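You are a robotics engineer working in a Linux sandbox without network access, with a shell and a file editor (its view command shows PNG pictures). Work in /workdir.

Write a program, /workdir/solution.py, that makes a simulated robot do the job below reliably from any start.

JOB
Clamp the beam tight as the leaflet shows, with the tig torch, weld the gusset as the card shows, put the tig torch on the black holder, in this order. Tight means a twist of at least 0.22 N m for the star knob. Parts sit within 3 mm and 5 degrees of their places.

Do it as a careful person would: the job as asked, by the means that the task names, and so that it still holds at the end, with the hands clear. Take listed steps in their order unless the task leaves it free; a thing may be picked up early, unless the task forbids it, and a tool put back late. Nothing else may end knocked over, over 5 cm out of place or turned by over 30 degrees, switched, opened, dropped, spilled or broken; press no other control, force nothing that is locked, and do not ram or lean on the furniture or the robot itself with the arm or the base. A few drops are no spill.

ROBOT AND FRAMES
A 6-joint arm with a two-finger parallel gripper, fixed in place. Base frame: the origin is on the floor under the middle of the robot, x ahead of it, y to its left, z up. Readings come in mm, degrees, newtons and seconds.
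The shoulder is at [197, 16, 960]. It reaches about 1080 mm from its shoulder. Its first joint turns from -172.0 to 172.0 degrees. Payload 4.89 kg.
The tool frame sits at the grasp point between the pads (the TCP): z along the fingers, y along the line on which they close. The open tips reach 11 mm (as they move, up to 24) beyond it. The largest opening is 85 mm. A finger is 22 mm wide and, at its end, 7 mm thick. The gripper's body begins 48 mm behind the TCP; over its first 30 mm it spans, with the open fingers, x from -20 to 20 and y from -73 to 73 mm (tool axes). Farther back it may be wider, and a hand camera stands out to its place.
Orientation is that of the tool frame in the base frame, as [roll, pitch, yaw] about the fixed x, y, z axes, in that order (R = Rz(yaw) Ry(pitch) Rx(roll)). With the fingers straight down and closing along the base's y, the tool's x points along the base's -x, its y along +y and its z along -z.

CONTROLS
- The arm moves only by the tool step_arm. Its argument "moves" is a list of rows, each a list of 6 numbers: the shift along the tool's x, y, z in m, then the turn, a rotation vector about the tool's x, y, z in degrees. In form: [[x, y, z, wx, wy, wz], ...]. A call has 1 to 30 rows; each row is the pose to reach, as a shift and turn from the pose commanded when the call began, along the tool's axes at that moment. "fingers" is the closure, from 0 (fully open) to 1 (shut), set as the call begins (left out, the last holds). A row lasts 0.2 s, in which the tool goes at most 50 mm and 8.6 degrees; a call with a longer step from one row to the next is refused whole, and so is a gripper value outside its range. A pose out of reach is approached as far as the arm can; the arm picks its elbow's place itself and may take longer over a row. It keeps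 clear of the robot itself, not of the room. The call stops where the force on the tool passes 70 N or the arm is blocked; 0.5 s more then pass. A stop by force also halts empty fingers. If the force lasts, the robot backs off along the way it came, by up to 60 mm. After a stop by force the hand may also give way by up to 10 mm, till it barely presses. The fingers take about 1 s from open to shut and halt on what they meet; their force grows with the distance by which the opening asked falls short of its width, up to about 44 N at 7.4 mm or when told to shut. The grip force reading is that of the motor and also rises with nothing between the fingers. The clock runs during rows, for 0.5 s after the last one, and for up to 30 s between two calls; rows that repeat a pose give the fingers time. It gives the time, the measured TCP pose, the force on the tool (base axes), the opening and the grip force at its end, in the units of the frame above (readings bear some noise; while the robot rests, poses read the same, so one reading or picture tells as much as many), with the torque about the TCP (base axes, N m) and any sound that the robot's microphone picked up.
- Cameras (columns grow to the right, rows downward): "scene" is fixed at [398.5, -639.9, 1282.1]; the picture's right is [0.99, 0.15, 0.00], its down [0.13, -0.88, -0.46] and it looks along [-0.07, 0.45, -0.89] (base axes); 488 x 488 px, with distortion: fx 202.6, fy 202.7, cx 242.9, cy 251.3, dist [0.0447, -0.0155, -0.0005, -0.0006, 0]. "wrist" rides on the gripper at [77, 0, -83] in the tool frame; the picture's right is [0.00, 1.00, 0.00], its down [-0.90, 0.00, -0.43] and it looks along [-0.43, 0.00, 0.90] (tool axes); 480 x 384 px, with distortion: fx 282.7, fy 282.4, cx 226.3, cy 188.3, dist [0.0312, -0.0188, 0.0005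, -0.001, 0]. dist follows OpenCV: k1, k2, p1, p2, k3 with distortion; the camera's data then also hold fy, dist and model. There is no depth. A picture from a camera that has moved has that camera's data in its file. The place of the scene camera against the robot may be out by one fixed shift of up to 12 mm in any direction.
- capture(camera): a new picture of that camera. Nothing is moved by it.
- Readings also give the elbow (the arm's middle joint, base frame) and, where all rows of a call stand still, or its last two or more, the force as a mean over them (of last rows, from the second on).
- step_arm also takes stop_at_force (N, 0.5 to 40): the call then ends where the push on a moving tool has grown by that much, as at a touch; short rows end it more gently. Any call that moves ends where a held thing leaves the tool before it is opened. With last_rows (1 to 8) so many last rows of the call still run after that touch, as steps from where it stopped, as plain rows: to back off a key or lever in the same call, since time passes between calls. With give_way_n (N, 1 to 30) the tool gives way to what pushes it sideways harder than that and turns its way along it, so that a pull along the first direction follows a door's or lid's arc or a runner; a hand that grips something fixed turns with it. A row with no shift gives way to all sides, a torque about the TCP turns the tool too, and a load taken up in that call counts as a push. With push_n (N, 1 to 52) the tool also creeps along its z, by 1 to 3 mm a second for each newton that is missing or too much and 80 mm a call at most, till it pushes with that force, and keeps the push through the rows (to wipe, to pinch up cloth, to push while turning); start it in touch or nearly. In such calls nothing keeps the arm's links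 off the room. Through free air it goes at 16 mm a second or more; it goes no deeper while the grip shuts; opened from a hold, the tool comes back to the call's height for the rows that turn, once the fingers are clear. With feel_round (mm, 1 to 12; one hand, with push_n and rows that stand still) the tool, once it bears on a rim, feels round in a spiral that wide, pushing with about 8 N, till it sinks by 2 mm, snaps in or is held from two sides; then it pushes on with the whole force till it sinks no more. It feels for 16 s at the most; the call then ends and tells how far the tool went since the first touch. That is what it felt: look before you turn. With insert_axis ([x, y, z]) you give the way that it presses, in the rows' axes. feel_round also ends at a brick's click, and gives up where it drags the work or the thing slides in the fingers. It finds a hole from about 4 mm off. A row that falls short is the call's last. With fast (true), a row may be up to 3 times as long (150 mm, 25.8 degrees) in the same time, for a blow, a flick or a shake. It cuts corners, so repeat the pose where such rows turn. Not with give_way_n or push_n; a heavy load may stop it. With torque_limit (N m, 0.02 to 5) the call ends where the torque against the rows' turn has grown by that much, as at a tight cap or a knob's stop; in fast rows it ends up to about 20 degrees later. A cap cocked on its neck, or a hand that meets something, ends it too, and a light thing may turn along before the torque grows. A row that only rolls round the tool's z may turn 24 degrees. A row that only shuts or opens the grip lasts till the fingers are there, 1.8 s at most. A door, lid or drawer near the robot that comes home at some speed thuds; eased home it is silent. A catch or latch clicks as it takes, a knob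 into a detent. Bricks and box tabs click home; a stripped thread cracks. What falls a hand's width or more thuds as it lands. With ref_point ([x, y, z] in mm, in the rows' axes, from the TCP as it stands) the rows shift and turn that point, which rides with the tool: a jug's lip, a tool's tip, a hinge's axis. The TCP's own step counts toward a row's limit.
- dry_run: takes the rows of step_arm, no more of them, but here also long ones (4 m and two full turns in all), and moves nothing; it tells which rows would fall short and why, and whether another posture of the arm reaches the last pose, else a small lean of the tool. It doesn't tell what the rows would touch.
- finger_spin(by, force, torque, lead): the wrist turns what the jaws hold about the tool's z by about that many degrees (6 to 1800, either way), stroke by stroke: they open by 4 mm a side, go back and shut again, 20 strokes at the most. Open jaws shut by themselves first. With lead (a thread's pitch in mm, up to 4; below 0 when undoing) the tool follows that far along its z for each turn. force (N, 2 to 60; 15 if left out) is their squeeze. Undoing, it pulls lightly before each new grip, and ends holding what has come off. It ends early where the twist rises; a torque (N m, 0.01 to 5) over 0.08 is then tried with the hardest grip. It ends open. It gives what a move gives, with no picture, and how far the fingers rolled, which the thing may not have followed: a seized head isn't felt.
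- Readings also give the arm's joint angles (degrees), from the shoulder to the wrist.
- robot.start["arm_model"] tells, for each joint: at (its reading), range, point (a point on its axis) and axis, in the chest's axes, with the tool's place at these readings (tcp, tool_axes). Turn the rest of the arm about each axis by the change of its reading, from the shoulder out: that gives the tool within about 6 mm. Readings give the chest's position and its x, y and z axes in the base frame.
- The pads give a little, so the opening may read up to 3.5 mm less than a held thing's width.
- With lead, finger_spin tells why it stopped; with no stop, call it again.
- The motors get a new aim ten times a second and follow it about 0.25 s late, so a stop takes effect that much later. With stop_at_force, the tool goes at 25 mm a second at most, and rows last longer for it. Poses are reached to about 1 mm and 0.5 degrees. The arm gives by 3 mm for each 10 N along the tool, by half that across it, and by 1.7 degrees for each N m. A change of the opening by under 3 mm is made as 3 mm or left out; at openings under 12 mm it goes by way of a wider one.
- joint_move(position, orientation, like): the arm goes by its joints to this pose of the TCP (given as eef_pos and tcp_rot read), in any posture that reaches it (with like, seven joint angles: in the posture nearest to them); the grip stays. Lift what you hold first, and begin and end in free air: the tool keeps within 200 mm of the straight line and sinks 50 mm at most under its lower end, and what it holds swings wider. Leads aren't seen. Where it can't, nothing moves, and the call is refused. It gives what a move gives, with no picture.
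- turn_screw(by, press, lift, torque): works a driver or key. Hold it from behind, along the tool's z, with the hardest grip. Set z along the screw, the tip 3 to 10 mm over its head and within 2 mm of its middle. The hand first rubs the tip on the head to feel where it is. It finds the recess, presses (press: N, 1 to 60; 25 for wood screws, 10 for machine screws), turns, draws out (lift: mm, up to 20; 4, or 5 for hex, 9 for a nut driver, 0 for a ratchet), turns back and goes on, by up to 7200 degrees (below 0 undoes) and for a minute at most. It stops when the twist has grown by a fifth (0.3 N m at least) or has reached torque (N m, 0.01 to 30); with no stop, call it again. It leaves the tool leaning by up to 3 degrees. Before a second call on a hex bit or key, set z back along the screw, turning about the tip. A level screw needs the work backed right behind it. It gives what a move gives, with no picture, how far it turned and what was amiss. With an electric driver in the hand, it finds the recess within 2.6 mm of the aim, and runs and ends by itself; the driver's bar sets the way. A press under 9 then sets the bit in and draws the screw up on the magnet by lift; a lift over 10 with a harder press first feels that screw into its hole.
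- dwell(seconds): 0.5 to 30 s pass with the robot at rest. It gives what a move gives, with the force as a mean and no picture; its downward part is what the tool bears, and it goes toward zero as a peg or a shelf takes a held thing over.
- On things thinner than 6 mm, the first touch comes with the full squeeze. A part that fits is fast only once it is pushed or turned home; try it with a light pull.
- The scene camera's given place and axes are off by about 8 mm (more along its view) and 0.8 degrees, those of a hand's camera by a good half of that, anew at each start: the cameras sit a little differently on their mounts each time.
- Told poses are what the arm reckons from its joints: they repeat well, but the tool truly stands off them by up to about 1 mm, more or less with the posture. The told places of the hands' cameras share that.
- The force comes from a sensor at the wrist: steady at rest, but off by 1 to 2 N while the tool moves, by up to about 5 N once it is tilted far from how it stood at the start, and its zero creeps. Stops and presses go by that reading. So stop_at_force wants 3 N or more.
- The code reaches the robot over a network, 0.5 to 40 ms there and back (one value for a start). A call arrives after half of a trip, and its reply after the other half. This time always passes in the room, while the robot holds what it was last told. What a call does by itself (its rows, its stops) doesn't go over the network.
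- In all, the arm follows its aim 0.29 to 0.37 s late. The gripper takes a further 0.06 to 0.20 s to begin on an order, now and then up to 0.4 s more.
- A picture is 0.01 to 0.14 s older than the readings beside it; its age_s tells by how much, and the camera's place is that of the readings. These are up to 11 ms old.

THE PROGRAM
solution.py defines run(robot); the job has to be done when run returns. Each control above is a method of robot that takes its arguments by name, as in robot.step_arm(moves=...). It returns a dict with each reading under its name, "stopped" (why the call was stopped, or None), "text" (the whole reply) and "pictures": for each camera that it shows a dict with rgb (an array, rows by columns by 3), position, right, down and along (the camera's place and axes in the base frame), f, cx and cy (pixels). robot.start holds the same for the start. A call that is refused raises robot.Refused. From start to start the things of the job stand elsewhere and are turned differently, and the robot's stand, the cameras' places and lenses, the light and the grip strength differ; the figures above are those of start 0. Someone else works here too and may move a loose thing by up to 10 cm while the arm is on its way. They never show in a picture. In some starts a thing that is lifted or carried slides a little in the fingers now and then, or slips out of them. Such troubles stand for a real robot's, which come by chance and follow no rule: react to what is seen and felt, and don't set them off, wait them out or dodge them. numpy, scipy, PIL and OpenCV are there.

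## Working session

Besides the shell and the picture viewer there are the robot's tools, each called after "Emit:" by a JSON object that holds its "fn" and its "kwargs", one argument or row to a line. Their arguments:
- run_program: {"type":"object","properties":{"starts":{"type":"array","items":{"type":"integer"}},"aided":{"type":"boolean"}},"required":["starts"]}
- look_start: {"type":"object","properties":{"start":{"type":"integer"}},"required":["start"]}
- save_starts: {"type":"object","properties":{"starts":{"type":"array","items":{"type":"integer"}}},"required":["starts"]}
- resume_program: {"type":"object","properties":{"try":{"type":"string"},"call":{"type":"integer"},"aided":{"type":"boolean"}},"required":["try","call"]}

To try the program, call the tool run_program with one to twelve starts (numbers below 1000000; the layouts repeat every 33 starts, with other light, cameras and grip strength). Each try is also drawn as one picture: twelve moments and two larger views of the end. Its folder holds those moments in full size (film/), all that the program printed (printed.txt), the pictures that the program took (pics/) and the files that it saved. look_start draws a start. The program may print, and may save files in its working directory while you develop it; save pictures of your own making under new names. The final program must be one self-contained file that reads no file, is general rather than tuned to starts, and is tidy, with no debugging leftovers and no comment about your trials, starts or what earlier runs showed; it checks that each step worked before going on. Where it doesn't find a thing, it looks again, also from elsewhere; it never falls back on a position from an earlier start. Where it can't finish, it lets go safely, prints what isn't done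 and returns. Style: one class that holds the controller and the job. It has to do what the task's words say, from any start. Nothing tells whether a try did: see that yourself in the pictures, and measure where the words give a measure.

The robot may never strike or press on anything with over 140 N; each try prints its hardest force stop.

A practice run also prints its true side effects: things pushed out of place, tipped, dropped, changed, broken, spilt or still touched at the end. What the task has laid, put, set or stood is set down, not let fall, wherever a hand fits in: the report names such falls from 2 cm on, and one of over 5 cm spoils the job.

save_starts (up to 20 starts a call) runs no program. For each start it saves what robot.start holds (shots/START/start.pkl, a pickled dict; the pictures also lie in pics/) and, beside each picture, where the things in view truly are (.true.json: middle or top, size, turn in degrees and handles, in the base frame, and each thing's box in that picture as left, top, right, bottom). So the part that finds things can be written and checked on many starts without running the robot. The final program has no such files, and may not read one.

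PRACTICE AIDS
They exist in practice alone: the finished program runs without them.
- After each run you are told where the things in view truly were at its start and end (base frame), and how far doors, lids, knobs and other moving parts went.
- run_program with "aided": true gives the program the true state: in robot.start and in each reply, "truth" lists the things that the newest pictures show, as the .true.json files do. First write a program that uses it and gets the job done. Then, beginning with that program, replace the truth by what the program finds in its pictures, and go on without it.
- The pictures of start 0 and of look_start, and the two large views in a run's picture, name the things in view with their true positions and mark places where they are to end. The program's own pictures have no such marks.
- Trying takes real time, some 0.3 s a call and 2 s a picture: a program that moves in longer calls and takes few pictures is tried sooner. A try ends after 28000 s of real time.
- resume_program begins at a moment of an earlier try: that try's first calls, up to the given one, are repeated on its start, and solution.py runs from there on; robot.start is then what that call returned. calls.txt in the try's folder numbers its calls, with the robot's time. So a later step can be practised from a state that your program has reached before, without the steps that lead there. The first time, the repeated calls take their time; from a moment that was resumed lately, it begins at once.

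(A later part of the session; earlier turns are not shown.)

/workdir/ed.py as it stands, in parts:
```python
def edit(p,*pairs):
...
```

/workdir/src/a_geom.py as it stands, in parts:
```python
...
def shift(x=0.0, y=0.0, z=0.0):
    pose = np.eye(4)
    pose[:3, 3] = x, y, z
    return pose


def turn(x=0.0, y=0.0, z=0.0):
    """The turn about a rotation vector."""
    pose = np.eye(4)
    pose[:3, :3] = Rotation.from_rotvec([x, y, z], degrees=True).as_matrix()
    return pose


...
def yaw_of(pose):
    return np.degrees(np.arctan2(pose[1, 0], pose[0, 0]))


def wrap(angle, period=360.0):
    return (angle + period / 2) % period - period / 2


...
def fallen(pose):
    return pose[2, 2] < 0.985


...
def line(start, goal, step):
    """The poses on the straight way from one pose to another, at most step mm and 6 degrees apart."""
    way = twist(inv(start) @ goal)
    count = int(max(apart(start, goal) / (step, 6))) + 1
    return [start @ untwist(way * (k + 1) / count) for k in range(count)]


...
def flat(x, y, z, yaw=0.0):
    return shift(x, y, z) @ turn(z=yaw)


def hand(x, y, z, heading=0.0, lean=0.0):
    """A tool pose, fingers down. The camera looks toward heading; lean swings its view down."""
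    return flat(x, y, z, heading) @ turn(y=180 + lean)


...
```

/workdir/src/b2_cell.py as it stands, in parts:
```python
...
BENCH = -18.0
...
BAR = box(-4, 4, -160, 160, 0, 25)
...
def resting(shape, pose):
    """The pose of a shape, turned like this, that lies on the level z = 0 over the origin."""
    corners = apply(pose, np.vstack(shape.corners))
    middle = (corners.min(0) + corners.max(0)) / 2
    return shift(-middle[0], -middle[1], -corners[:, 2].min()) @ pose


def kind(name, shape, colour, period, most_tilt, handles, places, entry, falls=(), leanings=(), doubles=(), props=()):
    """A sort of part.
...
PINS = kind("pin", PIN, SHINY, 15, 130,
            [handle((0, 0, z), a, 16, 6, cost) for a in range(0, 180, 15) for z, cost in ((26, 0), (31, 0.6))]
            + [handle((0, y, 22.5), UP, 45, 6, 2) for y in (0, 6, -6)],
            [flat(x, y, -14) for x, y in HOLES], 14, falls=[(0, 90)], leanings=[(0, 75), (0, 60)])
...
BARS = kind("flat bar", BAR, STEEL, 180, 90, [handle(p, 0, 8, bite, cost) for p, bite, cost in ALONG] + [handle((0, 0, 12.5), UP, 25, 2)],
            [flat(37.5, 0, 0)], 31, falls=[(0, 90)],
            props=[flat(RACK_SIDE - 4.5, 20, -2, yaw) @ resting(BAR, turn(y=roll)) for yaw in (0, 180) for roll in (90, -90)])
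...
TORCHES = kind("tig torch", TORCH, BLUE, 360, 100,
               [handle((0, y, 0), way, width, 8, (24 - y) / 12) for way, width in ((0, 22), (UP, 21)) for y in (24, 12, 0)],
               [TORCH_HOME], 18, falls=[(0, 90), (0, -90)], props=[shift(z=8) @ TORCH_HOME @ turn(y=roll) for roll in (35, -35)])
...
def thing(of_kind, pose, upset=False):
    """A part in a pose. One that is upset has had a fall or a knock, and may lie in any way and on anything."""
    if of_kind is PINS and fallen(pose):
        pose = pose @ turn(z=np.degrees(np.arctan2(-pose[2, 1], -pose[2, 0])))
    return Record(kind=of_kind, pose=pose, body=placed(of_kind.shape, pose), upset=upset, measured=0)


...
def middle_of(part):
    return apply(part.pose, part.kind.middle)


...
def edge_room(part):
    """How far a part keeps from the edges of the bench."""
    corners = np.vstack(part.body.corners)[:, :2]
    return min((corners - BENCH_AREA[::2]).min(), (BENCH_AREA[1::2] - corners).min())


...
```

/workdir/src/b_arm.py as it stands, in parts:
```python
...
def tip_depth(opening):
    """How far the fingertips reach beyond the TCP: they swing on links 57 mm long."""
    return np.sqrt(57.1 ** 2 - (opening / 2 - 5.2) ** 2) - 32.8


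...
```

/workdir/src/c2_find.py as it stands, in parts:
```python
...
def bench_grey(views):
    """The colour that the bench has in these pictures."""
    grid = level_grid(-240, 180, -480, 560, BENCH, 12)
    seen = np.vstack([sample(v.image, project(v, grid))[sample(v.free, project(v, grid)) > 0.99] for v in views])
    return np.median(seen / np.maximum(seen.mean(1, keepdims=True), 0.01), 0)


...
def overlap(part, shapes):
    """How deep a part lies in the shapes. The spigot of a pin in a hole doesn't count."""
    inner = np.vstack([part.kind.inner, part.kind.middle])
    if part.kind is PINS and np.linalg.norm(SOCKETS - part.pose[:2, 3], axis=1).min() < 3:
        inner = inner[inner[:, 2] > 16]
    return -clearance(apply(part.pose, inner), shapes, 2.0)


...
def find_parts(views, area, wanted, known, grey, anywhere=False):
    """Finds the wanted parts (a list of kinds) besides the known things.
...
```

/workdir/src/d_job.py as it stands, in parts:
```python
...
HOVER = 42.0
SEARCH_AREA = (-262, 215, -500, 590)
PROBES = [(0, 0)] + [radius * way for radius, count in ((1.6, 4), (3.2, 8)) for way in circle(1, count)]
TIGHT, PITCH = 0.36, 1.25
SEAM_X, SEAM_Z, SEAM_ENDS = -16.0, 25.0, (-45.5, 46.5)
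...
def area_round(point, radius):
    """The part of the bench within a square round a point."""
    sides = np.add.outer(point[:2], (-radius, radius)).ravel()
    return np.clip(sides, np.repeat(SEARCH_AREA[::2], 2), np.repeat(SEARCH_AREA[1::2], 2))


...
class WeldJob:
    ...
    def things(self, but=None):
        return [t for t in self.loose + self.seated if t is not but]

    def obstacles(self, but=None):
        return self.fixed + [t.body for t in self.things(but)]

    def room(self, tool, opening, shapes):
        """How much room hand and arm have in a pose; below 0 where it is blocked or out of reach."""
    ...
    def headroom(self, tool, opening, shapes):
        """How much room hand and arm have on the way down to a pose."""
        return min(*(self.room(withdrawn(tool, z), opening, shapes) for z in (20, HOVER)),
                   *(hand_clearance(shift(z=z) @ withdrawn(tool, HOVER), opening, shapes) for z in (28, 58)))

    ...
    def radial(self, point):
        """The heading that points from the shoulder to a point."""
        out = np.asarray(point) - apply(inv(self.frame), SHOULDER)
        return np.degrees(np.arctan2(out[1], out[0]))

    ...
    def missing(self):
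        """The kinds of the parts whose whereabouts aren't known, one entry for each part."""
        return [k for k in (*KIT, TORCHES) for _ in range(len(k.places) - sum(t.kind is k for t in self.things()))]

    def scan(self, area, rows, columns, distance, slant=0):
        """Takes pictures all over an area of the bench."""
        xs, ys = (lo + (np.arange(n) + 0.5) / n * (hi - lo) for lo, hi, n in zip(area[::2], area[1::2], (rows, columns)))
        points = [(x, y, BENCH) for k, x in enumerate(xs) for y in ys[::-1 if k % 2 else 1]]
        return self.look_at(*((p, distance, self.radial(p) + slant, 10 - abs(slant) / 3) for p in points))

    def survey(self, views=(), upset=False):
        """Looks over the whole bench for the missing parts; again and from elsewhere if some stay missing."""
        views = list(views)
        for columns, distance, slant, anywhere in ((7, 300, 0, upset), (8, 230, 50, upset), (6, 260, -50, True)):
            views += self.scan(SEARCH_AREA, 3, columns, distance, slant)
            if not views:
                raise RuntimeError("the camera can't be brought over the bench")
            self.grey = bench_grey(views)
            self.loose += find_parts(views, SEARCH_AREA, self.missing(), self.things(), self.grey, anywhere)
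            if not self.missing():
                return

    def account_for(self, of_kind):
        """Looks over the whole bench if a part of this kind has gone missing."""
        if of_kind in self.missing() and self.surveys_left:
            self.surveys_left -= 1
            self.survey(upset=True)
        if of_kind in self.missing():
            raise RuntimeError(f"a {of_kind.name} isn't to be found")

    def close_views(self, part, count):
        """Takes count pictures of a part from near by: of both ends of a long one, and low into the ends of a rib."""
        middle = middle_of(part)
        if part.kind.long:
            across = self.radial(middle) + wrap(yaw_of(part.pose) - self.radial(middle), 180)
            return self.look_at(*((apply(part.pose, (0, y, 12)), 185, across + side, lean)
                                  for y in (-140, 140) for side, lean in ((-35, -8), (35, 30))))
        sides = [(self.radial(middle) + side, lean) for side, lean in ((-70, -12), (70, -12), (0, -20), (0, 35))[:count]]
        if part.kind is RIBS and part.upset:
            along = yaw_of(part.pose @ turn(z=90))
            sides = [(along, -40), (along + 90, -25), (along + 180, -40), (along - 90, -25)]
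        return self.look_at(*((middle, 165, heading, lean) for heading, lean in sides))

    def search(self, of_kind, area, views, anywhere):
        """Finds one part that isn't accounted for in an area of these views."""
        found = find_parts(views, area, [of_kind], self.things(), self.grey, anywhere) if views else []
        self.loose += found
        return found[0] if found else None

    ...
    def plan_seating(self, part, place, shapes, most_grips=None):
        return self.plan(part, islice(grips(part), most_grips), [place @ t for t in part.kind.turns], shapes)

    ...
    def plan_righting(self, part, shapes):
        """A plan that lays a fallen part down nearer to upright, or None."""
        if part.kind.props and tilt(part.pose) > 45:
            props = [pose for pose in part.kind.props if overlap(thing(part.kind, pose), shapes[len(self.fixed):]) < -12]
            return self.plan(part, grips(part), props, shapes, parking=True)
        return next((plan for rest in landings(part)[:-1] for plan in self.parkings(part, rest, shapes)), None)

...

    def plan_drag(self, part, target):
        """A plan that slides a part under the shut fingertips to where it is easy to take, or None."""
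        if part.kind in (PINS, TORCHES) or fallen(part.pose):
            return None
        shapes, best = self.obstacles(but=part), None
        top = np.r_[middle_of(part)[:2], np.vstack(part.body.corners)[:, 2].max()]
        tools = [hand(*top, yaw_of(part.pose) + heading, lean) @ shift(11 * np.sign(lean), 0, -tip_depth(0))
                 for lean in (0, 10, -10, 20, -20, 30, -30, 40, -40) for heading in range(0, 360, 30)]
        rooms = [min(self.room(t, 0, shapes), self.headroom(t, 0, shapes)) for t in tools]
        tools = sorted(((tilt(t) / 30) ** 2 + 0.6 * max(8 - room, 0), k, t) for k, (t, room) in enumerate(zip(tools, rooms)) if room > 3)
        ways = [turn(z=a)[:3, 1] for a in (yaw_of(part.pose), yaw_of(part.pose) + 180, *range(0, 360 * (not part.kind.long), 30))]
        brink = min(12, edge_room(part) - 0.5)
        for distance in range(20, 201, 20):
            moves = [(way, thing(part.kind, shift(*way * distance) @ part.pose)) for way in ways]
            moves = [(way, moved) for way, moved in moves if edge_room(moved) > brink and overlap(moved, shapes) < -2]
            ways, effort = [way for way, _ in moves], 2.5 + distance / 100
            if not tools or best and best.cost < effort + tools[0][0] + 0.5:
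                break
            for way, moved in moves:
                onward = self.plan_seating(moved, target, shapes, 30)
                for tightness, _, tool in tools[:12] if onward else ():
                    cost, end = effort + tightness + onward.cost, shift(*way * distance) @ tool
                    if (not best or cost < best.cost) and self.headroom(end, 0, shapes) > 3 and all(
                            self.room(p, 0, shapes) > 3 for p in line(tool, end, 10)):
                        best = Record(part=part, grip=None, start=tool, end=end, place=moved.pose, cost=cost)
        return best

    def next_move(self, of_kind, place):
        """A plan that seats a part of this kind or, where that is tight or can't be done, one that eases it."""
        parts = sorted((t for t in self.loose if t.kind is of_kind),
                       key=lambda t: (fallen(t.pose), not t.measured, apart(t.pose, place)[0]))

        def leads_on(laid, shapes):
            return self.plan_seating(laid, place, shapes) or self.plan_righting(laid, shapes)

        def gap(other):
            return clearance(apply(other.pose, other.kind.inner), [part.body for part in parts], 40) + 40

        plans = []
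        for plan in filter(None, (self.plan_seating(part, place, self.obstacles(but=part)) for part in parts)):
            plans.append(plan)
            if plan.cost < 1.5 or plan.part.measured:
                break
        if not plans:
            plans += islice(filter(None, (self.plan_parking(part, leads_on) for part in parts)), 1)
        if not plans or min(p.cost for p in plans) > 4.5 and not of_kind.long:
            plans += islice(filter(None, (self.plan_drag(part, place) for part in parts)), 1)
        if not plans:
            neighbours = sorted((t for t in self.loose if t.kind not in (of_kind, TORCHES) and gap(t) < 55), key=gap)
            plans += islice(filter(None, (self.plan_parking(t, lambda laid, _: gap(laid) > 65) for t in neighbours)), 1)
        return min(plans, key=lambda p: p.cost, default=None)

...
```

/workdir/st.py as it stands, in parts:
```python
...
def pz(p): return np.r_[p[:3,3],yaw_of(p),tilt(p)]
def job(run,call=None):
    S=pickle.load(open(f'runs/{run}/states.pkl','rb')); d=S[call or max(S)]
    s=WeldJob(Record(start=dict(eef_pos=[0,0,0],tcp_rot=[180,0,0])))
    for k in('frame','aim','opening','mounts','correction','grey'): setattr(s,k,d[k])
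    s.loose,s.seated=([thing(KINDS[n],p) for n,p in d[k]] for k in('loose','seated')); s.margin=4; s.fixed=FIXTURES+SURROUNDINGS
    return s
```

```bash
cd /workdir && sed -n 283,322p src/d_job.py; cat src/a_geom.py src/b_arm.py
```

```text
            across = self.radial(middle) + wrap(yaw_of(part.pose) - self.radial(middle), 180)
            return self.look_at(*((apply(part.pose, (0, y, 12)), 185, across + side, lean)
                                  for y in (-140, 140) for side, lean in ((-35, -8), (35, 30))))
        sides = [(self.radial(middle) + side, lean) for side, lean in ((-70, -12), (70, -12), (0, -20), (0, 35))[:count]]
        if part.kind is RIBS and part.upset:
            along = yaw_of(part.pose @ turn(z=90))
            sides = [(along, -40), (along + 90, -25), (along + 180, -40), (along - 90, -25)]
        return self.look_at(*((middle, 165, heading, lean) for heading, lean in sides))

    def search(self, of_kind, area, views, anywhere):
        """Finds one part that isn't accounted for in an area of these views."""
        found = find_parts(views, area, [of_kind], self.things(), self.grey, anywhere) if views else []
        self.loose += found
        return found[0] if found else None

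    def forget(self, part):
        self.loose = [t for t in self.loose if t is not part]

    def locate(self, part):
        """Measures a loose part from near by, and if it is gone looks for it round about. Gives it as found, or None."""
        of_kind, middle, doubtful = part.kind, middle_of(part), part.upset or fallen(part.pose)
        views = self.close_views(part, 4 if doubtful else 2)
        self.forget(part)
        if doubtful:
            found = self.search(of_kind, area_round(middle, 45 if part.upset else 15), views, part.upset)
        else:
            fit = refined(views, of_kind, part.pose, self.obstacles(), self.grey)
            found = thing(of_kind, fit.pose) if fit.sure and fit.support > 0.45 else None
            self.loose += [found] if found else []
        near_by = found is not None
        if not near_by:
            views += self.scan(area_round(middle, 125 + of_kind.reach / 2), 2, 2 + of_kind.long, 260)
            found = self.search(of_kind, area_round(middle, 125), views, part.upset)
        if found:
            found.measured = part.measured + 1 if np.linalg.norm(middle_of(found) - middle) < 4 else int(near_by and not doubtful)
        return found

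    # ---- planning

    def fit_cost(self, tool, width, gaps, part, shapes):
"""Builds the short beam in its jig as the leaflet shows, welds the gusset and puts the torch back.

Lengths are in mm, angles in degrees, poses are 4x4 matrices. The jig frame has its origin in the
middle of the plate's top, x across the plate away from the robot, y along it and z up.
"""
from functools import lru_cache
from itertools import chain, combinations, islice, permutations, product
from types import SimpleNamespace as Record

import cv2
import numpy as np
from scipy import ndimage
from scipy.optimize import least_squares
from scipy.spatial.transform import Rotation

# ---------------------------------------------------------------------------------------- poses

UP = np.array([0.0, 0.0, 1.0])


def unit(v):
    v = np.asarray(v, float)
    return v / np.maximum(np.linalg.norm(v, axis=-1, keepdims=True), 1e-9)


def shift(x=0.0, y=0.0, z=0.0):
    pose = np.eye(4)
    pose[:3, 3] = x, y, z
    return pose


def turn(x=0.0, y=0.0, z=0.0):
    """The turn about a rotation vector."""
    pose = np.eye(4)
    pose[:3, :3] = Rotation.from_rotvec([x, y, z], degrees=True).as_matrix()
    return pose


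def inv(pose):
    return np.linalg.inv(pose)


def apply(pose, points):
    return np.asarray(points, float) @ pose[:3, :3].T + pose[:3, 3]


def twist(pose):
    """A pose as its shift and rotation vector."""
    return np.r_[pose[:3, 3], Rotation.from_matrix(pose[:3, :3]).as_rotvec(degrees=True)]


def untwist(six):
    return shift(*six[:3]) @ turn(*six[3:])


def yaw_of(pose):
    return np.degrees(np.arctan2(pose[1, 0], pose[0, 0]))


def wrap(angle, period=360.0):
    return (angle + period / 2) % period - period / 2


def apart(first, second):
    """The distance and the angle between two poses."""
    return np.linalg.norm(twist(inv(first) @ second).reshape(2, 3), axis=1)


def tilt(pose):
    """How far a pose's z axis is from the vertical."""
    return np.degrees(np.arccos(min(abs(pose[2, 2]), 1.0)))


def fallen(pose):
    return pose[2, 2] < 0.985


def withdrawn(tool, distance):
    """A tool pose drawn up by a distance, along its pads."""
    return shift(*distance * unit(UP - tool[2, 1] * tool[:3, 1])) @ tool


def about(point, pose):
    """The same turn, about another point."""
    return shift(*point) @ pose @ shift(*-np.asarray(point))


def aligning(source, goal):
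    """The least turn that takes one direction to another."""
    axis = np.cross(source, goal)
    return turn(*unit(axis) * np.degrees(np.arctan2(np.linalg.norm(axis), np.dot(source, goal))))


def line(start, goal, step):
    """The poses on the straight way from one pose to another, at most step mm and 6 degrees apart."""
    way = twist(inv(start) @ goal)
    count = int(max(apart(start, goal) / (step, 6))) + 1
    return [start @ untwist(way * (k + 1) / count) for k in range(count)]


def mean_pose(poses):
    return poses[0] @ untwist(np.mean([twist(inv(poses[0]) @ p) for p in poses], 0))


def flat(x, y, z, yaw=0.0):
    return shift(x, y, z) @ turn(z=yaw)


def hand(x, y, z, heading=0.0, lean=0.0):
    """A tool pose, fingers down. The camera looks toward heading; lean swings its view down."""
    return flat(x, y, z, heading) @ turn(y=180 + lean)


# --------------------------------------------------------------------------------------- shapes
# A shape is a set of convex solids (as planes) with sample points on their edges. Each sample
# holds: point, tangent, the normals of the two faces that meet there, and whether it is smooth.


def shape_of(samples, solids, corners):
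    bounds = np.reshape([(c.min(0), c.max(0)) for c in corners], (-1, 2, 3))
    return Record(samples=samples, solids=solids, corners=corners, bounds=bounds)


def edge(a, b, n1, n2, smooth=0.0, step=2.5):
    a, b = np.asarray(a, float), np.asarray(b, float)
    count = max(1, int(round(np.linalg.norm(b - a) / step)))
    points = a + (np.arange(count)[:, None] + 0.5) / count * (b - a)
    return np.c_[points, np.tile(np.r_[unit(b - a), n1, n2, smooth], (count, 1))]


def loft(rings, smooth=False, step=2.5):
    """The convex solid through a stack of (outline, z); the outlines run counterclockwise."""
    rings = [np.c_[np.asarray(outline, float), np.full(len(outline), z)] for outline, z in rings]
    count = len(rings[0])
    sides = [unit(np.cross(np.roll(lo, -1, 0) - lo, hi - lo)) for lo, hi in zip(rings, rings[1:])]
    faces = [np.tile([0, 0, -1.0], (count, 1)), *sides, np.tile([0, 0, 1.0], (count, 1))]
    samples = []
    for k, ring in enumerate(rings):
        for i in range(count):
            samples.append(edge(ring[i], ring[(i + 1) % count], faces[k][i], faces[k + 1][i], 0, step))
            if k < len(sides):
                samples.append(edge(ring[i], rings[k + 1][i], sides[k][i - 1], sides[k][i], smooth, step))
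    planes = [np.c_[n, (n * ring).sum(1)] for n, ring in zip(sides, rings)]
    planes.append([[0, 0, -1, -rings[0][0, 2]], [0, 0, 1, rings[-1][0, 2]]])
    return shape_of(np.vstack(samples), [np.vstack(planes)], [np.vstack(rings)])


def oblong(x0, x1, y0, y1):
    return [(x0, y0), (x1, y0), (x1, y1), (x0, y1)]


def circle(radius, count=24, x=0.0, y=0.0):
    angles = np.arange(count) * 2 * np.pi / count
    return np.c_[x + radius * np.cos(angles), y + radius * np.sin(angles)]


def box(x0, x1, y0, y1, z0, z1, step=2.5):
    outline = oblong(x0, x1, y0, y1)
    return loft([(outline, z0), (outline, z1)], step=step)


def lathe(profile, x=0.0, y=0.0):
    """A convex solid of revolution from (radius, z) pairs."""
    return loft([(circle(radius, 24, x, y), z) for radius, z in profile], smooth=True)


def rounded_box(x, y, z, radius):
    """A box that reaches x, y and z to either side, with all its edges rounded."""
    arc = circle(radius, 12)[:4]
    rings = [([(i * (x - radius + size * a / radius), j * (y - radius + size * b / radius))
               for i, j in ((1, 1), (-1, 1), (-1, -1), (1, -1)) for a, b in arc[::i * j]], side * (z - radius + height))
             for side in (-1, 1) for size, height in np.maximum(arc, (0.3, 0))[::side]]
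    return loft(rings)


def outlined(shape):
    """The shape with no edges but its outline."""
    return shape_of(np.c_[shape.samples[:, :12], np.ones(len(shape.samples))], shape.solids, shape.corners)


def cable(radius, *points):
    """A chain of square rods through the points."""
    return join(*(placed(box(-radius, radius, -radius, radius, -2, np.linalg.norm(way) + 2, 99), shift(*a) @ aligning(UP, unit(way)))
                  for a, way in zip(points, np.diff(points, axis=0))))


def marking(outline, z):
    """An outline on a level face: a painted ring or the mouth of a hole."""
    ring = np.c_[np.asarray(outline, float), np.full(len(outline), z)]
    samples = [edge(a, b, (0, 0, 1), (0, 0, -1)) for a, b in zip(ring, np.roll(ring, -1, 0))]
    return shape_of(np.vstack(samples), [], [])


def filled(surface, *pieces):
    """A shape with the edges of a surface that isn't convex, and convex pieces as its body."""
    body = join(*pieces)
    return shape_of(surface.samples, body.solids, body.corners)


def join(*shapes):
    return shape_of(np.vstack([s.samples for s in shapes]), [p for s in shapes for p in s.solids],
                    [c for s in shapes for c in s.corners])


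def placed(shape, pose):
    s, rot = shape.samples, pose[:3, :3]
    samples = np.c_[apply(pose, s[:, :3]), s[:, 3:6] @ rot.T, s[:, 6:9] @ rot.T, s[:, 9:12] @ rot.T, s[:, 12]]
    solids = [np.c_[p[:, :3] @ rot.T, p[:, 3] + p[:, :3] @ rot.T @ pose[:3, 3]] for p in shape.solids]
    return shape_of(samples, solids, [apply(pose, c) for c in shape.corners])


def hidden(points, eye, solids, grow=-0.3):
    """Which points have one of the solids between them and the eye."""
    rays = eye - points
    out = np.zeros(len(points), bool)
    for planes in solids:
        slope = rays @ planes[:, :3].T
        slope[np.abs(slope) < 1e-9] = 1e-9
        reach = (planes[:, 3] + grow - points @ planes[:, :3].T) / slope
        enter = np.where(slope < 0, reach, 0).max(1)
        leave = np.where(slope > 0, reach, 1).min(1)
        out |= np.maximum(enter, 0) < leave
    return out


# ------------------------------------------------------------------------------------ the robot

SHOULDER = np.array([60.0, 0.0, 960.0])
UPPER_ARM, FOREARM, SIDE_STEP, WRIST_STEP, TOOL_LENGTH = 425.0, 392.0, 134.0, 100.0, 242.0
JOINT_LOW = np.array([-165.0, -90.0, 10.0, -60.0, 20.0, -171.0])
JOINT_HIGH = np.array([165.0, 108.0, 160.0, 218.0, 143.0, 171.0])
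LEAST_PAN = -105.0
ARM_RADIUS, FULL_OPENING = 61.0, 85.0


def joints_for(tool):
    """The elbow-up joint angles for a tool pose in the base frame, or None if out of reach."""
    x_axis, z_axis = tool[:3, 0], tool[:3, 2]
    wrist = tool[:3, 3] - TOOL_LENGTH * z_axis - SHOULDER
    radius = np.hypot(wrist[0], wrist[1])
    if radius < 2 * SIDE_STEP:
        return None
    pan = np.arctan2(wrist[1], wrist[0]) - np.arcsin(SIDE_STEP / radius)
    out, side = np.array([np.cos(pan), np.sin(pan), 0]), np.array([-np.sin(pan), np.cos(pan), 0])
    step = unit(np.cross(z_axis, side))
    inner = wrist - WRIST_STEP * step
    cosine = ((inner @ out) ** 2 + inner[2] ** 2 - UPPER_ARM ** 2 - FOREARM ** 2) / (2 * UPPER_ARM * FOREARM)
    if abs(cosine) > 1:
        return None
    elbow = np.arccos(cosine)
    lift = np.arctan2(inner @ out, inner[2]) - np.arctan2(FOREARM * np.sin(elbow), UPPER_ARM + FOREARM * cosine)
    pitch = lift + elbow + np.arctan2(step[2], step @ out)
    roll = np.arctan2(-x_axis @ np.cross(z_axis, step), -x_axis @ step)
    q = np.degrees([pan, lift, elbow, pitch, np.arccos(z_axis @ side), roll])
    return q if np.all((q > JOINT_LOW) & (q < JOINT_HIGH)) else None


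def posture(q):
    """The tool pose at these joint angles, and the middles of balls that wrap forearm and wrist."""
    elbow = shift(*SHOULDER) @ turn(z=q[0]) @ turn(y=q[1]) @ shift(z=UPPER_ARM) @ turn(y=q[2])
    wrist = elbow @ shift(z=FOREARM) @ turn(y=-q[3]) @ shift(y=SIDE_STEP)
    flange = wrist @ shift(x=WRIST_STEP) @ turn(x=90 - q[4]) @ turn(y=180) @ turn(z=q[5])
    centres = np.vstack([apply(elbow, [(0, 7, z) for z in np.linspace(0, FOREARM, 8)]),
                         apply(wrist, [(0, -90, 0), (0, -45, 0), (-20, 0, 0), (50, 0, 0)]),
                         apply(flange, [(0, 0, -20), (0, 0, 30), (0, 0, 70)])])
    return flange @ shift(z=TOOL_LENGTH), centres


def tip_depth(opening):
    """How far the fingertips reach beyond the TCP: they swing on links 57 mm long."""
    return np.sqrt(57.1 ** 2 - (opening / 2 - 5.2) ** 2) - 32.8


def hand_blocks(opening):
    """The hand as boxes (x0, x1, y0, y1, z0, z1) in the tool frame, pads first."""
    y, tip = opening / 2, tip_depth(opening)
    finger = [(-11, 11, y, y + 7.5, tip - 38, tip),
              (-9, 9, y + 7.5, y + 10, tip - 38, tip - 4),
              (-9, 9, y + 10, y + 14, tip - 38, tip - 11),
              (-16, 16, y, y + 35, tip - 62, tip - 38)]
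    fingers = [b for x0, x1, y0, y1, z0, z1 in finger
               for b in ((x0, x1, y0, y1, z0, z1), (x0, x1, -y1, -y0, z0, z1))]
    span = min(75, y + 58)
    return fingers + [(-20, 20, -span, span, -100, min(-45, tip - 56)), (-39, 39, -39, 39, -175, -104),
                      (-59, -30, -21, 21, -126, -86), (39, 63, -10, 10, -130, -104),
                      (61, 101, -22, 22, -120, -80)]


def skin(block, step):
    """Points all over the faces of a box."""
    axes = [np.linspace(lo, hi, max(2, int(np.ceil((hi - lo) / step)) + 1))
            for lo, hi in zip(block[::2], block[1::2])]
    points = np.stack(np.meshgrid(*axes), -1).reshape(-1, 3)
    return points[((points == block[::2]) | (points == block[1::2])).any(1)]


@lru_cache(maxsize=None)
def hand_points(opening):
    blocks = hand_blocks(opening)
    return np.vstack([skin(b, 5.5) for b in blocks[:6]] + [skin(b, 12) for b in blocks[6:]])


def solids_near(shapes, low, high):
    """The planes, corners and bounds of those solids of the shapes that reach into a box."""
    return [(shape.solids[k], shape.corners[k], shape.bounds[k]) for shape in shapes
            for k in np.flatnonzero(((shape.bounds[:, 0] < high) & (shape.bounds[:, 1] > low)).all(1))]


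def clearance(points, shapes, radius=0.0):
    """The least distance, up to 30 mm, from balls round these points to the shapes."""
    least, columns = 30.0, points.T.copy()
    low, high = columns.min(1, initial=np.inf), columns.max(1, initial=-np.inf)
    for planes, _, (lo, hi) in solids_near(shapes, low - radius - least, high + radius + least):
        gap = np.maximum(lo[:, None] - columns, columns - hi[:, None]).max(0)
        near = gap < least + radius
        if near.any():
            least = min(least, np.maximum((planes[:, :3] @ columns[:, near] - planes[:, 3:]).max(0), gap[near]).min() - radius)
    return least


def hand_clearance(tool, opening, shapes):
    """The least distance from the hand to the shapes."""
    points = apply(tool, hand_points(round(opening)))
    corners = [c for _, c, _ in solids_near(shapes, points.min(0) - 30, points.max(0) + 30)]
    corners = apply(inv(tool), np.vstack(corners + [np.zeros((0, 3))])).T.copy()
    blocks = np.array(hand_blocks(opening))[..., None]
    poke = np.maximum(blocks[:, ::2] - corners, corners - blocks[:, 1::2]).max(1).min(initial=30)
    return min(poke, clearance(points, shapes))
```

```bash
cd /workdir && cat ed.py st.py tf.py res.py ch.sh dd.sh rep.sh par.sh; ls runs | tail -20
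```

```text
def edit(p,*pairs):
    s=open(p).read()
    for pr in pairs:
        if len(pr)==2:
            a,b=pr; assert s.count(a)==1,(a,s.count(a)); s=s.replace(a,b)
        else:
            a,b,n=pr; assert s.count(a)==1,(a,s.count(a)); i=s.index(a); j=s.index(b,i); s=s[:i]+n+s[j:]
    open(p,'w').write(s)
from lg import *
import time
np.set_printoptions(suppress=True,precision=1,linewidth=200)
KINDS={k.name:k for k in KIT+(TORCHES,)}
def pz(p): return np.r_[p[:3,3],yaw_of(p),tilt(p)]
def job(run,call=None):
    S=pickle.load(open(f'runs/{run}/states.pkl','rb')); d=S[call or max(S)]
    s=WeldJob(Record(start=dict(eef_pos=[0,0,0],tcp_rot=[180,0,0])))
    for k in('frame','aim','opening','mounts','correction','grey'): setattr(s,k,d[k])
    s.loose,s.seated=([thing(KINDS[n],p) for n,p in d[k]] for k in('loose','seated')); s.margin=4; s.fixed=FIXTURES+SURROUNDINGS
    return s
# offline test of the anywhere finder on logged locates: tf.py run:call[:n] ...
from st import *
import sys,re
TN={'locating pin':PINS,'short square tube':TUBES,'flat bar':BARS,'channel rib':RIBS,'gusset':GUSSETS,'clamp strap':STRAPS,'star knob':KNOBS,'tig torch':TORCHES}
G=find_parts.__globals__
_L={}
def case(run,call):
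    if run not in _L: _L[run]=pickle.load(open(f'runs/{run}/log.pkl','rb'))
    L=_L[run]; E=[e for e in L if e['call']<=call and e['tag'].startswith('loc')]
    last=E[-1]; E=[e for e in E if e['part'] is last['part']]
    k=KINDS[last['part'][0]]; P=last['part'][1]
    known=[thing(KINDS[n],p) for n,p in E[0]['things'] if not(n==k.name and np.allclose(p,P,atol=1e-6))]
    tr={}
    for e in E:
        for t in e['truth'] or ():
            if TN.get(t['name']) is k and 'centre' in t:
                c=apply(inv(e['frame']),t['centre'])
                if not any(u.kind is k and np.linalg.norm(middle_of(u)-c)<12 for u in known): tr[tuple(c.round(-1))]=(c.round(),t['tilt'])
    return E,k,P,known,list(tr.values())
def test(run,call,verbose=0,mode='wide'):
    E,k,P,known,tr=case(run,call); V=[view_of(e) for e in E]
    grey=job(run).grey; m=apply(P,k.middle); r=125
    if mode=='close': V=V[:4]; r=25
    elif len(V)>4 and mode=='wide': V=V[4:]
    area=np.clip(np.add.outer(m[:2],(-r,r)).ravel(),np.repeat(SEARCH_AREA[::2],2),np.repeat(SEARCH_AREA[1::2],2))
    out=[]; G['DEBUG']=lambda *a:out.append(a)
    t0=time.time(); f=find_parts(V,area,[k],known,grey,True)
    best=[a for a in out if a[-1]][:1]
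    print(run[4:],call,mode,len(V),k.name,'true',[(c.tolist(),t) for c,t in tr],'found',[(middle_of(x).round().tolist(),round(np.degrees(np.arccos(np.clip(x.pose[2,2],-1,1))))) for x in f],best[0][5] if best else '',f'{time.time()-t0:.0f}s',flush=True)
    for a in out[:verbose]: print('   ',*a[2:])
    return V,f
if __name__=='__main__':
    for a in sys.argv[2:]:
        r,c,mode=(a.split(':')+['wide'])[:3]; test(r,int(c),int(sys.argv[1]),mode)
# res.py run call [extra.py]: build dev solution with a restored state
import pickle,sys,subprocess,numpy as np
S=pickle.load(open(f'runs/{sys.argv[1]}/states.pkl','rb'))
print(sorted(S))
d=S[int(sys.argv[2])]
def r(o):
    if isinstance(o,np.ndarray): return 'np.array(%r)'%o.tolist()
    if isinstance(o,dict): return '{'+','.join(f'{k!r}:{r(v)}' for k,v in o.items())+'}'
    if isinstance(o,list): return '['+','.join(map(r,o))+']'
    if isinstance(o,tuple): return '('+','.join(map(r,o))+',)'
    if isinstance(o,np.floating): return repr(float(o))
    return repr(o)
subprocess.run(['./mk.sh','dev.py']+sys.argv[3:])
s=open('solution.py').read().replace('RESUME=None','RESUME='+r(d)); open('solution.py','w').write(s)
#!/bin/bash
# chaos digest: ./ch.sh run [from to]
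python3 - "$@" <<'P' | ./sq.sh ${W:-150}
import sys,re
f=sys.argv[1]; lo,hi=(map(int,sys.argv[2:4]) if len(sys.argv)>2 else (0,99999))
prev=None; n=0
for l in open(f'runs/{f}/dev.txt'):
    m=re.match(r'\[(\d+) t=\d+\] *(.*)',l.rstrip())
    if not m: continue
    c,t=int(m[1]),m[2]
    if not lo<=c<=hi: continue
    if t.startswith('locate'): t=re.sub(r'locate (.*?) \[.*?\] -> ',r'loc \1 ',t); t=re.sub(r' d\[.*','',t)
    elif t.startswith('plan'): t=re.sub(r' skew 0| open.*/\d+','',t)
    elif t.startswith('survey'): t=t[:t.index(']')+1]
    elif t.startswith('reply'):
        if 'left the tool' in t: t='REAL SLIP'
        else: continue
    elif t.startswith('lower False'): t='lower False %.0f'%float(re.findall(r'-?\d+\.?\d*',t)[2])
    elif not t.startswith(('CHAOS','TRUTH','GAVE','=====','take False','SITS False','TIGHT False')): continue
    if t==prev: continue
    prev=t; print(c,t)
P
./ch.sh "$@" | cut -c1-125 | awk '{k=$0; sub(/^[0-9]+ /,"",k); gsub(/[-0-9. ]+/,"",k); if ($2=="CHAOS"|| $2=="=====") delete c; c[k]++; if (c[k]<=2) print}'
#!/bin/bash
# unusual lines of a dev log
python3 - "$@" <<'P' | ./sq.sh ${W:-210}
import sys,re
for f in sys.argv[1:]:
    print('##',f)
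    for l in open(f'runs/{f}/dev.txt'):
        l=l.rstrip()
        nums=lambda s:[float(x) for x in re.findall(r'-?\d+\.?\d*',s)]
        show=False
        if re.search(r'\]  \. ',l) or '=====' in l or ' cal ' in l: continue
        if 'survey' in l: show=True
        elif '] plan' in l: show='PARK' in l or 'PUSH' in l or float(re.search(r' c([\d.]+)',l)[1])>2.5
        elif '] locate' in l: show='WIDE' in l
        elif 'hover' in l or '  sits' in l:
            d=nums(l[l.index(' d['):]); show=max(map(abs,d[:3]))>1.6 or max(map(abs,d[3:6]))>2.5 or d[6]<0.42
        elif 'grasped' in l or ' held ' in l and 'thing left' not in l:
            t=nums(l[l.index('true'):])if 'true' in l else [0]*5
            show='CHANGED' in l or (max(map(abs,t[:3]))>2.2+('w 22' in l) or abs(t[3]-t[4])>2.5)
        elif ' take ' in l: show='False' in l
        elif 'felt at' in l: show=False
        elif ' lower ' in l:
            d=nums(l[l.index('lower'):]); show='False' in l or (abs(d[2])>1.6 and not 5<d[2]<8) or max(abs(d[0]),abs(d[1]))>1.6
        elif 'reply' in l: show=not('rolled' in l and ('stopped' not in l or 'rose to the torque' in l) and 'heard' not in l or 'sank and bears' in l)
        elif 'seam' in l:
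            d=nums(l[l.index('seam'):]); l=l[:l.index('seam')]+f'seam {min(d)}..{max(d)}'; show=True
        elif 'TIGHT' in l: show='False' in l or abs(float(l.split()[-1]))>2.5
        else: show=True
        if show: print(l)
P
#!/bin/bash
(python3 $1 2 31 0 10 11 13 17 > /tmp/a.txt 2>&1 &  python3 $1 20 21 24 30 34 36 37 > /tmp/b.txt 2>&1; wait; cat /tmp/a.txt /tmp/b.txt)
025_start5
025_start9
026_start102
026_start105
026_start107
026_start109
026_start110
026_start111
026_start112
026_start113
026_start116
026_start118
026_start119
026_start99
027_start13
027_start17
027_start19
027_start25
027_start6
027_start9
```

```bash
cd /workdir && cp -r src src_bak3 && cat > e9.py <<'E'
from ed import edit
edit('src/d_job.py',
('''    def survey(self, views=(), upset=False):''','''    def close_views(self''','''    def survey(self, views=(), upset=False):
        """Looks over the whole bench for the missing parts; again and from elsewhere if some stay missing."""
        views = list(views)
        for columns, distance, slant in ((7, 300, 0), (8, 230, 50)):
            views += self.scan(SEARCH_AREA, 3, columns, distance, slant)
            if not views:
                raise RuntimeError("the camera can't be brought over the bench")
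            self.grey = bench_grey(views)
            found = find_parts(views, SEARCH_AREA, self.missing(), self.things(), self.grey)
            self.loose += [thing(part.kind, part.pose, upset) for part in found]
            if not self.missing():
                return

    def account_for(self, of_kind):
        """If a part of this kind has gone missing, looks over the whole bench and then closely, patch by patch."""
        while of_kind in self.missing():
            if not self.surveys_left:
                raise RuntimeError(f"a {of_kind.name} isn't to be found")
            self.surveys_left -= 1
            patches = sorted(PATCHES, key=lambda point: np.linalg.norm(point - self.aim[:2, 3]))
            self.survey(upset=True)
            for point in patches:
                if of_kind in self.missing():
                    self.search_round(of_kind, point, [], anywhere=True)

'''),
('''    def forget(self, part):''','''    def search_round(self, of_kind, point, views, anywhere):
        """Takes more pictures round a point, and finds a part there."""
        more = self.scan(area_round(point, 125 + of_kind.reach / 2), 2, 2 + of_kind.long, 260)
        return self.search(of_kind, area_round(point, 125), views + more, anywhere)

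    def forget(self, part):'''),
('''        if not near_by:
            views += self.scan(area_round(middle, 125 + of_kind.reach / 2), 2, 2 + of_kind.long, 260)
            found = self.search(of_kind, area_round(middle, 125), views, part.upset)
''','''        found = found or self.search_round(of_kind, middle, views, part.upset)
'''),
('''SEARCH_AREA = (-262, 215, -500, 590)
''','''SEARCH_AREA = (-262, 215, -500, 590)
PATCHES = np.array(list(product((-138, 92), range(-380, 471, 212))))
'''),
('[], 4','[], 3'),
('''    def plan_drag(self, part, target):''','''        shapes, best = self.obstacles(but=part), None''','''    def plan_drag(self, part, onward_from):
        """A plan that slides a part under the shut fingertips to where there is a good plan onward, or None."""
        if part.kind in (PINS, TORCHES) or np.abs(part.pose[2, :3]).max() < 0.985:
            return None
'''),
('''        tools = [hand(*top, yaw_of(part.pose) + heading, lean)''','''        yaw = yaw_of(part.pose @ turn(z=90)) - 90
        tools = [hand(*top, yaw + heading, lean)'''),
('(yaw_of(part.pose), yaw_of(part.pose) + 180, *range','(yaw, yaw + 180, *range'),
('for distance in range(20, 201, 20):','for distance in range(20, 341 if part.kind.long else 201, 20):'),
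('onward = self.plan_seating(moved, target, shapes, 30)','onward = onward_from(moved, shapes)'),
('''        def gap(other):''','''        def leads_on_easily(laid, shapes):
            return leads_on(laid, shapes) if fallen(laid.pose) else self.plan_seating(laid, place, shapes, 30)

        def gap(other):'''),
('self.plan_drag(part, place) for part','self.plan_drag(part, leads_on_easily) for part'),
('''            across = self.radial(middle) + wrap(yaw_of(part.pose) - self.radial(middle), 180)''','''            across = self.radial(middle) + wrap(yaw_of(part.pose @ turn(z=90)) - 90 - self.radial(middle), 180)'''),
)
E
python3 e9.py && ./mk.sh dev.py && W=170 ./ch.sh 027_start19 | head -40; cat tp.py
```

```text
72 survey missing []
72 ===== square tube [-29. 0.]
72 plan square tube [-193.2 21.4 -18. 173. 0 ] c0.1 lean 0/0 0s
80 loc square tube m1 [[-193.1, 21.3, -18. , 172.9, 0 ])]
80 plan square tube [-193.1 21.3 -18. 172.9 0 ] c0.1 lean 0/0 0s
95 ===== flat bar [37.5 0 ]
95 plan flat bar [-126.2 19.9 -14. -179.9 0 ] c0.1 lean 0/0 0s
104 loc flat bar m1 [[-126.7, 20.3, -13.7, 180. , 0 ])]
104 plan flat bar [-126.7 20.3 -13.7 180. 0 ] c0.1 lean 0/0 0s
112 CHAOS flat bar (0, 48)
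125 loc flat bar WIDE upset [[-107.6, 21.1, -12.4, 0 , 90. ])]
125 TRUTH [([-93., 19., -13.]), 90)] est [-95. 21. -12.]
125 plan PARK [-60. 350. -18. 7.6 0 ] pin [-124.6 215.8 -18. 7.6 0 ] c0.3 lean 0/0 1s
144 loc pin m1 [[-60.2, 349.7, -18. , 7.6, 0 ])]
144 GAVE UP no flat bar is to be had
144 ===== gusset [8.5 0 ]
144 plan gusset [-171.6 321.6 -18. 95. 0 ] c0.4 lean 0/0 0s
153 CHAOS gusset spin
165 loc gusset m1 upset [[-171.4, 322.3, -18. , 94.8, 0 ])]
165 TRUTH [([-170., 321., -4.]), 0)] est [-171. 322. -5.]
165 plan gusset [-171.4 322.3 -18. 94.8 0 ] c0.4 lean 0/0 0s
180 ===== strap [8.5 -105. ]
180 plan strap [46.7 -250.2 -18. 42.3 0 ] c0.1 lean 0/0 0s
188 CHAOS strap (0, 62)
201 loc strap WIDE upset [[57.7, -250.3, -7. , 53.6, 90. ])]
201 TRUTH [([-59., -263., -11.]), 0), ([62., -246., -6.]), 90)] est [61. -245. -7.]
201 plan strap [-59.3 -261.6 -18. 72.5 0 ] c0.3 lean 0/0 0s
216 ===== strap [8.5 105. ]
216 plan PARK [27.3 -283.7 -9.6 53.6 50. ] strap [57.7 -250.3 -7. 53.6 90. ] c4.1 lean 8/41 3s
225 loc strap m1 upset [[57.9, -250.1, -7. , 53.6, 90. ])]
225 TRUTH [([62., -246., -6.]), 90)] est [61. -245. -7.]
225 plan PARK [27.3 -283.7 -9.6 53.6 50. ] strap [57.9 -250.1 -7. 53.6 90. ] c4.1 lean 8/41 2s
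248 loc strap WIDE upset [[25.7, -284.9, -18.5, -126.1, 0.7])]
248 TRUTH [([26., -285., -11.]), 0)] est [26. -285. -12.]
248 plan strap [25.7 -284.9 -18.5 -126.1 0.7] c0.1 lean 1/0 0s
256 loc strap m1 upset [[25.8, -284.6, -18. , 53.9, 0 ])]
256 TRUTH [([26., -285., -11.]), 0)] est [26. -285. -12.]
256 plan strap [25.8 -284.6 -18. 53.9 0 ] c0.4 lean 0/0 0s
271 ===== weld
276 loc tig torch m1 [[-156.7, -311.8, 60.1, 0 , 0 ])]
from lg import *
import time,os
NAMES={'locating pin':(PINS,22.5,0),'short square tube':(TUBES,12.5,90),'flat bar':(BARS,12.5,90),'channel rib':(RIBS,12.5,0),'gusset':(GUSSETS,13,90),'clamp strap':(STRAPS,6,0),'star knob':(KNOBS,12.5,0)}
K={k.name:k for k in KIT}
def make(s):
    O,a,R,T=layout(s); F=flat(*O,758,np.degrees(a))
    j=WeldJob(Record(start=dict(eef_pos=[0,0,0],tcp_rot=[180,0,0]))); j.frame=F; j.aim=hand(0,0,150,0); j.fixed=FIXTURES+SURROUNDINGS
    j.loose=[thing(TORCHES,TORCH_HOME)]
    f=[f'v/found{x}.pkl' for x in (s,s+33) if os.path.exists(f'v/found{x}.pkl')]
    if f: j.loose+=[thing(K[n],p) for n,p in pickle.load(open(f[0],'rb'))]
    else:
        for t in T:
            if t['name'] in NAMES:
                k,h,b=NAMES[t['name']]; p=apply(inv(F),t['centre']); th=thing(k,flat(*(p-[0,0,h]),t['yaw']-np.degrees(a)+b))
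                if not any(np.linalg.norm(u.pose[:3,3]-th.pose[:3,3])<4 for u in j.loose): j.loose.append(th)
    return j
def lean(t): return f'{tilt(t):.0f}'
def sim(s):
    j=make(s); o=[]; t0=time.time(); miss=[k.name for k in j.missing()]
    for k in KIT+(TORCHES,):
        for place in sorted(k.places,key=lambda p:-np.linalg.norm((j.frame@p)[:2,3]-SHOULDER[:2])):
            if not any(t.kind is k for t in j.loose): continue
            for _ in range(5):
                t1=time.time(); p=j.next_move(k,place)
                if p is None:
                    o.append(f'FAIL {k.name} {[middle_of(t).round() for t in j.loose if t.kind is k]}'); j.forget([t for t in j.loose if t.kind is k][0]); j.seated.append(thing(k,place)); break
                dt=time.time()-t1
                if p.grip is None:
                    o.append(f'PUSH {p.part.kind.name}{middle_of(p.part)[:2].round()} by {(p.place-p.part.pose)[:2,3].round()} l{lean(p.start)} c{p.cost:.1f} {dt:.0f}s'); j.forget(p.part); j.loose.append(thing(p.part.kind,p.place)); continue
                j.opening=min(j.opening,p.opening); r1=j.route(shift(z=HOVER)@p.grip.tool); j.opening=p.grip.width
                j.forget(p.part); j.load=Record(kind=p.part.kind,hold=p.grip.hold); j.aim=shift(z=32)@p.grip.tool
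                r2=j.route(j.over(p.place,k.entry+12)); j.opening=p.release
                if r1 is None or r2 is None: o.append(f'NOROUTE {k.name} {r1 is None} {r2 is None}')
                j.aim=shift(z=HOVER)@p.place@inv(p.grip.hold); j.load=None; j.forget(p.part)
                if p.parking or p.cost>1.5 or dt>5: o.append(f'{"PARK " if p.parking else ""}{p.part.kind.name}{middle_of(p.part)[:2].round()} c{p.cost:.1f} l{lean(p.grip.tool)}/{lean(j.aim)} sk{p.grip.skew} gap{(p.opening-p.grip.width)/2:.1f} {dt:.0f}s')
                (j.loose if p.parking else j.seated).append(thing(p.part.kind,p.place))
                if not p.parking and p.part.kind is k: break
    print(s,f'{time.time()-t0:.0f}s',miss or '',' | '.join(o),flush=True)
if __name__=='__main__':
    for s in map(int,sys.argv[1:]): sim(s)
```

```bash
cd /workdir && export OMP_NUM_THREADS=1 && cat > t30.py <<'E'
from st import *
print(TORCHES.long)
s=job('027_start19',95)
bar=[t for t in s.loose if t.kind is BARS][0]; s.forget(bar)
b=thing(BARS,flat(-92.5,20,BENCH)@resting(BAR,turn(y=90)),True); s.loose.append(b); b.measured=1
for k in range(6):
    t0=time.time(); p=s.next_move(BARS,BARS.places[0])
    if p is None: print('none',time.time()-t0); break
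    print(p.part.kind.name,pz(p.part.pose),'drag' if p.grip is None else 'park' if p.parking else 'seat',pz(p.place),p.cost,time.time()-t0)
    s.forget(p.part); s.loose.append(thing(p.part.kind,p.place))
    if p.grip is not None and p.part.kind is BARS: break
print([(t.kind.name,middle_of(t).round()) for t in s.loose])
E
python3 t30.py
```

```text
False
pin [-124.6  215.8  -18.     7.6    0. ] park [-60.  350.  -18.    7.6   0. ] 0.26324031800573694 2.686284303665161
none 2.484440803527832
[('tig torch', array([-156., -296.,   47.])), ('strap', array([ -59., -262.,  -12.])), ('strap', array([  47., -250.,  -12.])), ('star knob', array([ -16., -369.,   -6.])), ('star knob', array([139., -91.,  -6.])), ('gusset', array([-172.,  322.,   -5.])), ('rib', array([-27., 469.,  -6.])), ('rib', array([-43., 266.,  -6.])), ('pin', array([-189.,  427.,    6.])), ('pin', array([141.,  63.,   4.])), ('pin', array([139., 240.,   4.])), ('pin', array([146., 291.,   4.])), ('pin', array([ 61., 494.,   4.])), ('flat bar', array([-92.,  20., -14.])), ('pin', array([-60., 350.,   4.]))]
```

```bash
cd /workdir && export OMP_NUM_THREADS=1 && cat > t31.py <<'E'
from st import *
s=job('027_start19',95)
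bar=[t for t in s.loose if t.kind is BARS][0]; s.forget(bar)
s.loose=[t for t in s.loose if np.linalg.norm(middle_of(t)[:2]-[-124,215])>10]
b=thing(BARS,flat(-92.5,20,BENCH)@resting(BAR,turn(y=90)),True); s.loose.append(b); b.measured=1
shapes=s.obstacles(but=b)
for d in (-300,-260,-220,200,240,280,320):
    m=thing(BARS,shift(y=d)@b.pose); t0=time.time()
    p=s.plan_righting(m,shapes)
    print(d,edge_room(m),overlap(m,shapes),p and p.cost,time.time()-t0, [overlap(thing(BARS,pose), shapes[len(s.fixed):]) for pose in BARS.props])
top=np.r_[middle_of(b)[:2],-10]
for h in range(0,360,30):
    t=hand(*top,h,0)@shift(0,0,-tip_depth(0)); print(h,s.room(t,0,shapes),s.headroom(t,0,shapes))
E
python3 t31.py
```

```text
-300 105.0 7.7677669529663635 None 0.05278348922729492 [-30.0, -30.0, -30.0, -30.0]
-260 145.0 7.7677669529663635 None 0.07329392433166504 [-30.0, -30.0, -30.0, -30.0]
-220 146.5 7.7677669529663635 None 0.10516548156738281 [-30.0, -30.0, -30.0, -30.0]
200 146.5 -2.25 0.29596918044839127 0.02029132843017578 [-30.0, -30.0, -30.0, -30.0]
240 146.5 -2.25 1.8694302123206676 0.23838567733764648 [-30.0, -30.0, -30.0, -30.0]
280 130.0 -2.25 0.4502717600986434 0.16407084465026855 [-30.0, -30.0, -30.0, -30.0]
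320 90.0 -3.25 0.29596918044839127 0.01758432388305664 [-30.0, -30.0, -30.0, -30.0]
0 5.5 10.0
30 1.705771365940052 10.0
60 1.0000000000000018 10.0
90 2.5 10.0
120 0.9999999999999982 10.0
150 -99.0 -99.0
180 5.5 10.0
210 1.705771365940052 10.0
240 0.9999999999999964 9.999999999999993
270 2.5 10.0
300 1.0000000000000018 10.0
330 1.705771365940052 10.0
```

```bash
cd /workdir && export OMP_NUM_THREADS=1 && cat >> t31.py <<'E'
t=hand(*top,0,0)@shift(0,0,-tip_depth(0))
print([round(s.room(p,0,shapes),1) for p in line(t,shift(y=240)@t,10)])
print([round(overlap(thing(BARS,shift(y=d)@b.pose),shapes),1) for d in range(0,240,20)])
print(s.plan_drag(b,s.plan_righting))
E
python3 t31.py | tail -3 | cut -c1-400
```

```text
[np.float64(5.5), np.float64(5.5), np.float64(5.5), np.float64(5.5), np.float64(5.5), np.float64(5.5), np.float64(5.5), np.float64(5.5), np.float64(5.0), np.float64(5.0), np.float64(5.0), np.float64(5.0), np.float64(5.0), np.float64(5.0), np.float64(5.5), np.float64(5.5), np.float64(5.5), np.float64(5.5), np.float64(5.5), np.float64(5.5), np.float64(7.6), np.float64(17.2), np.float64(20.3), np.flo
[np.float64(-2.8), np.float64(-2.8), np.float64(-2.2), np.float64(-2.2), np.float64(-2.2), np.float64(-2.2), np.float64(-2.2), np.float64(-2.2), np.float64(-2.2), np.float64(-2.2), np.float64(-2.2), np.float64(-2.2)]
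None
```

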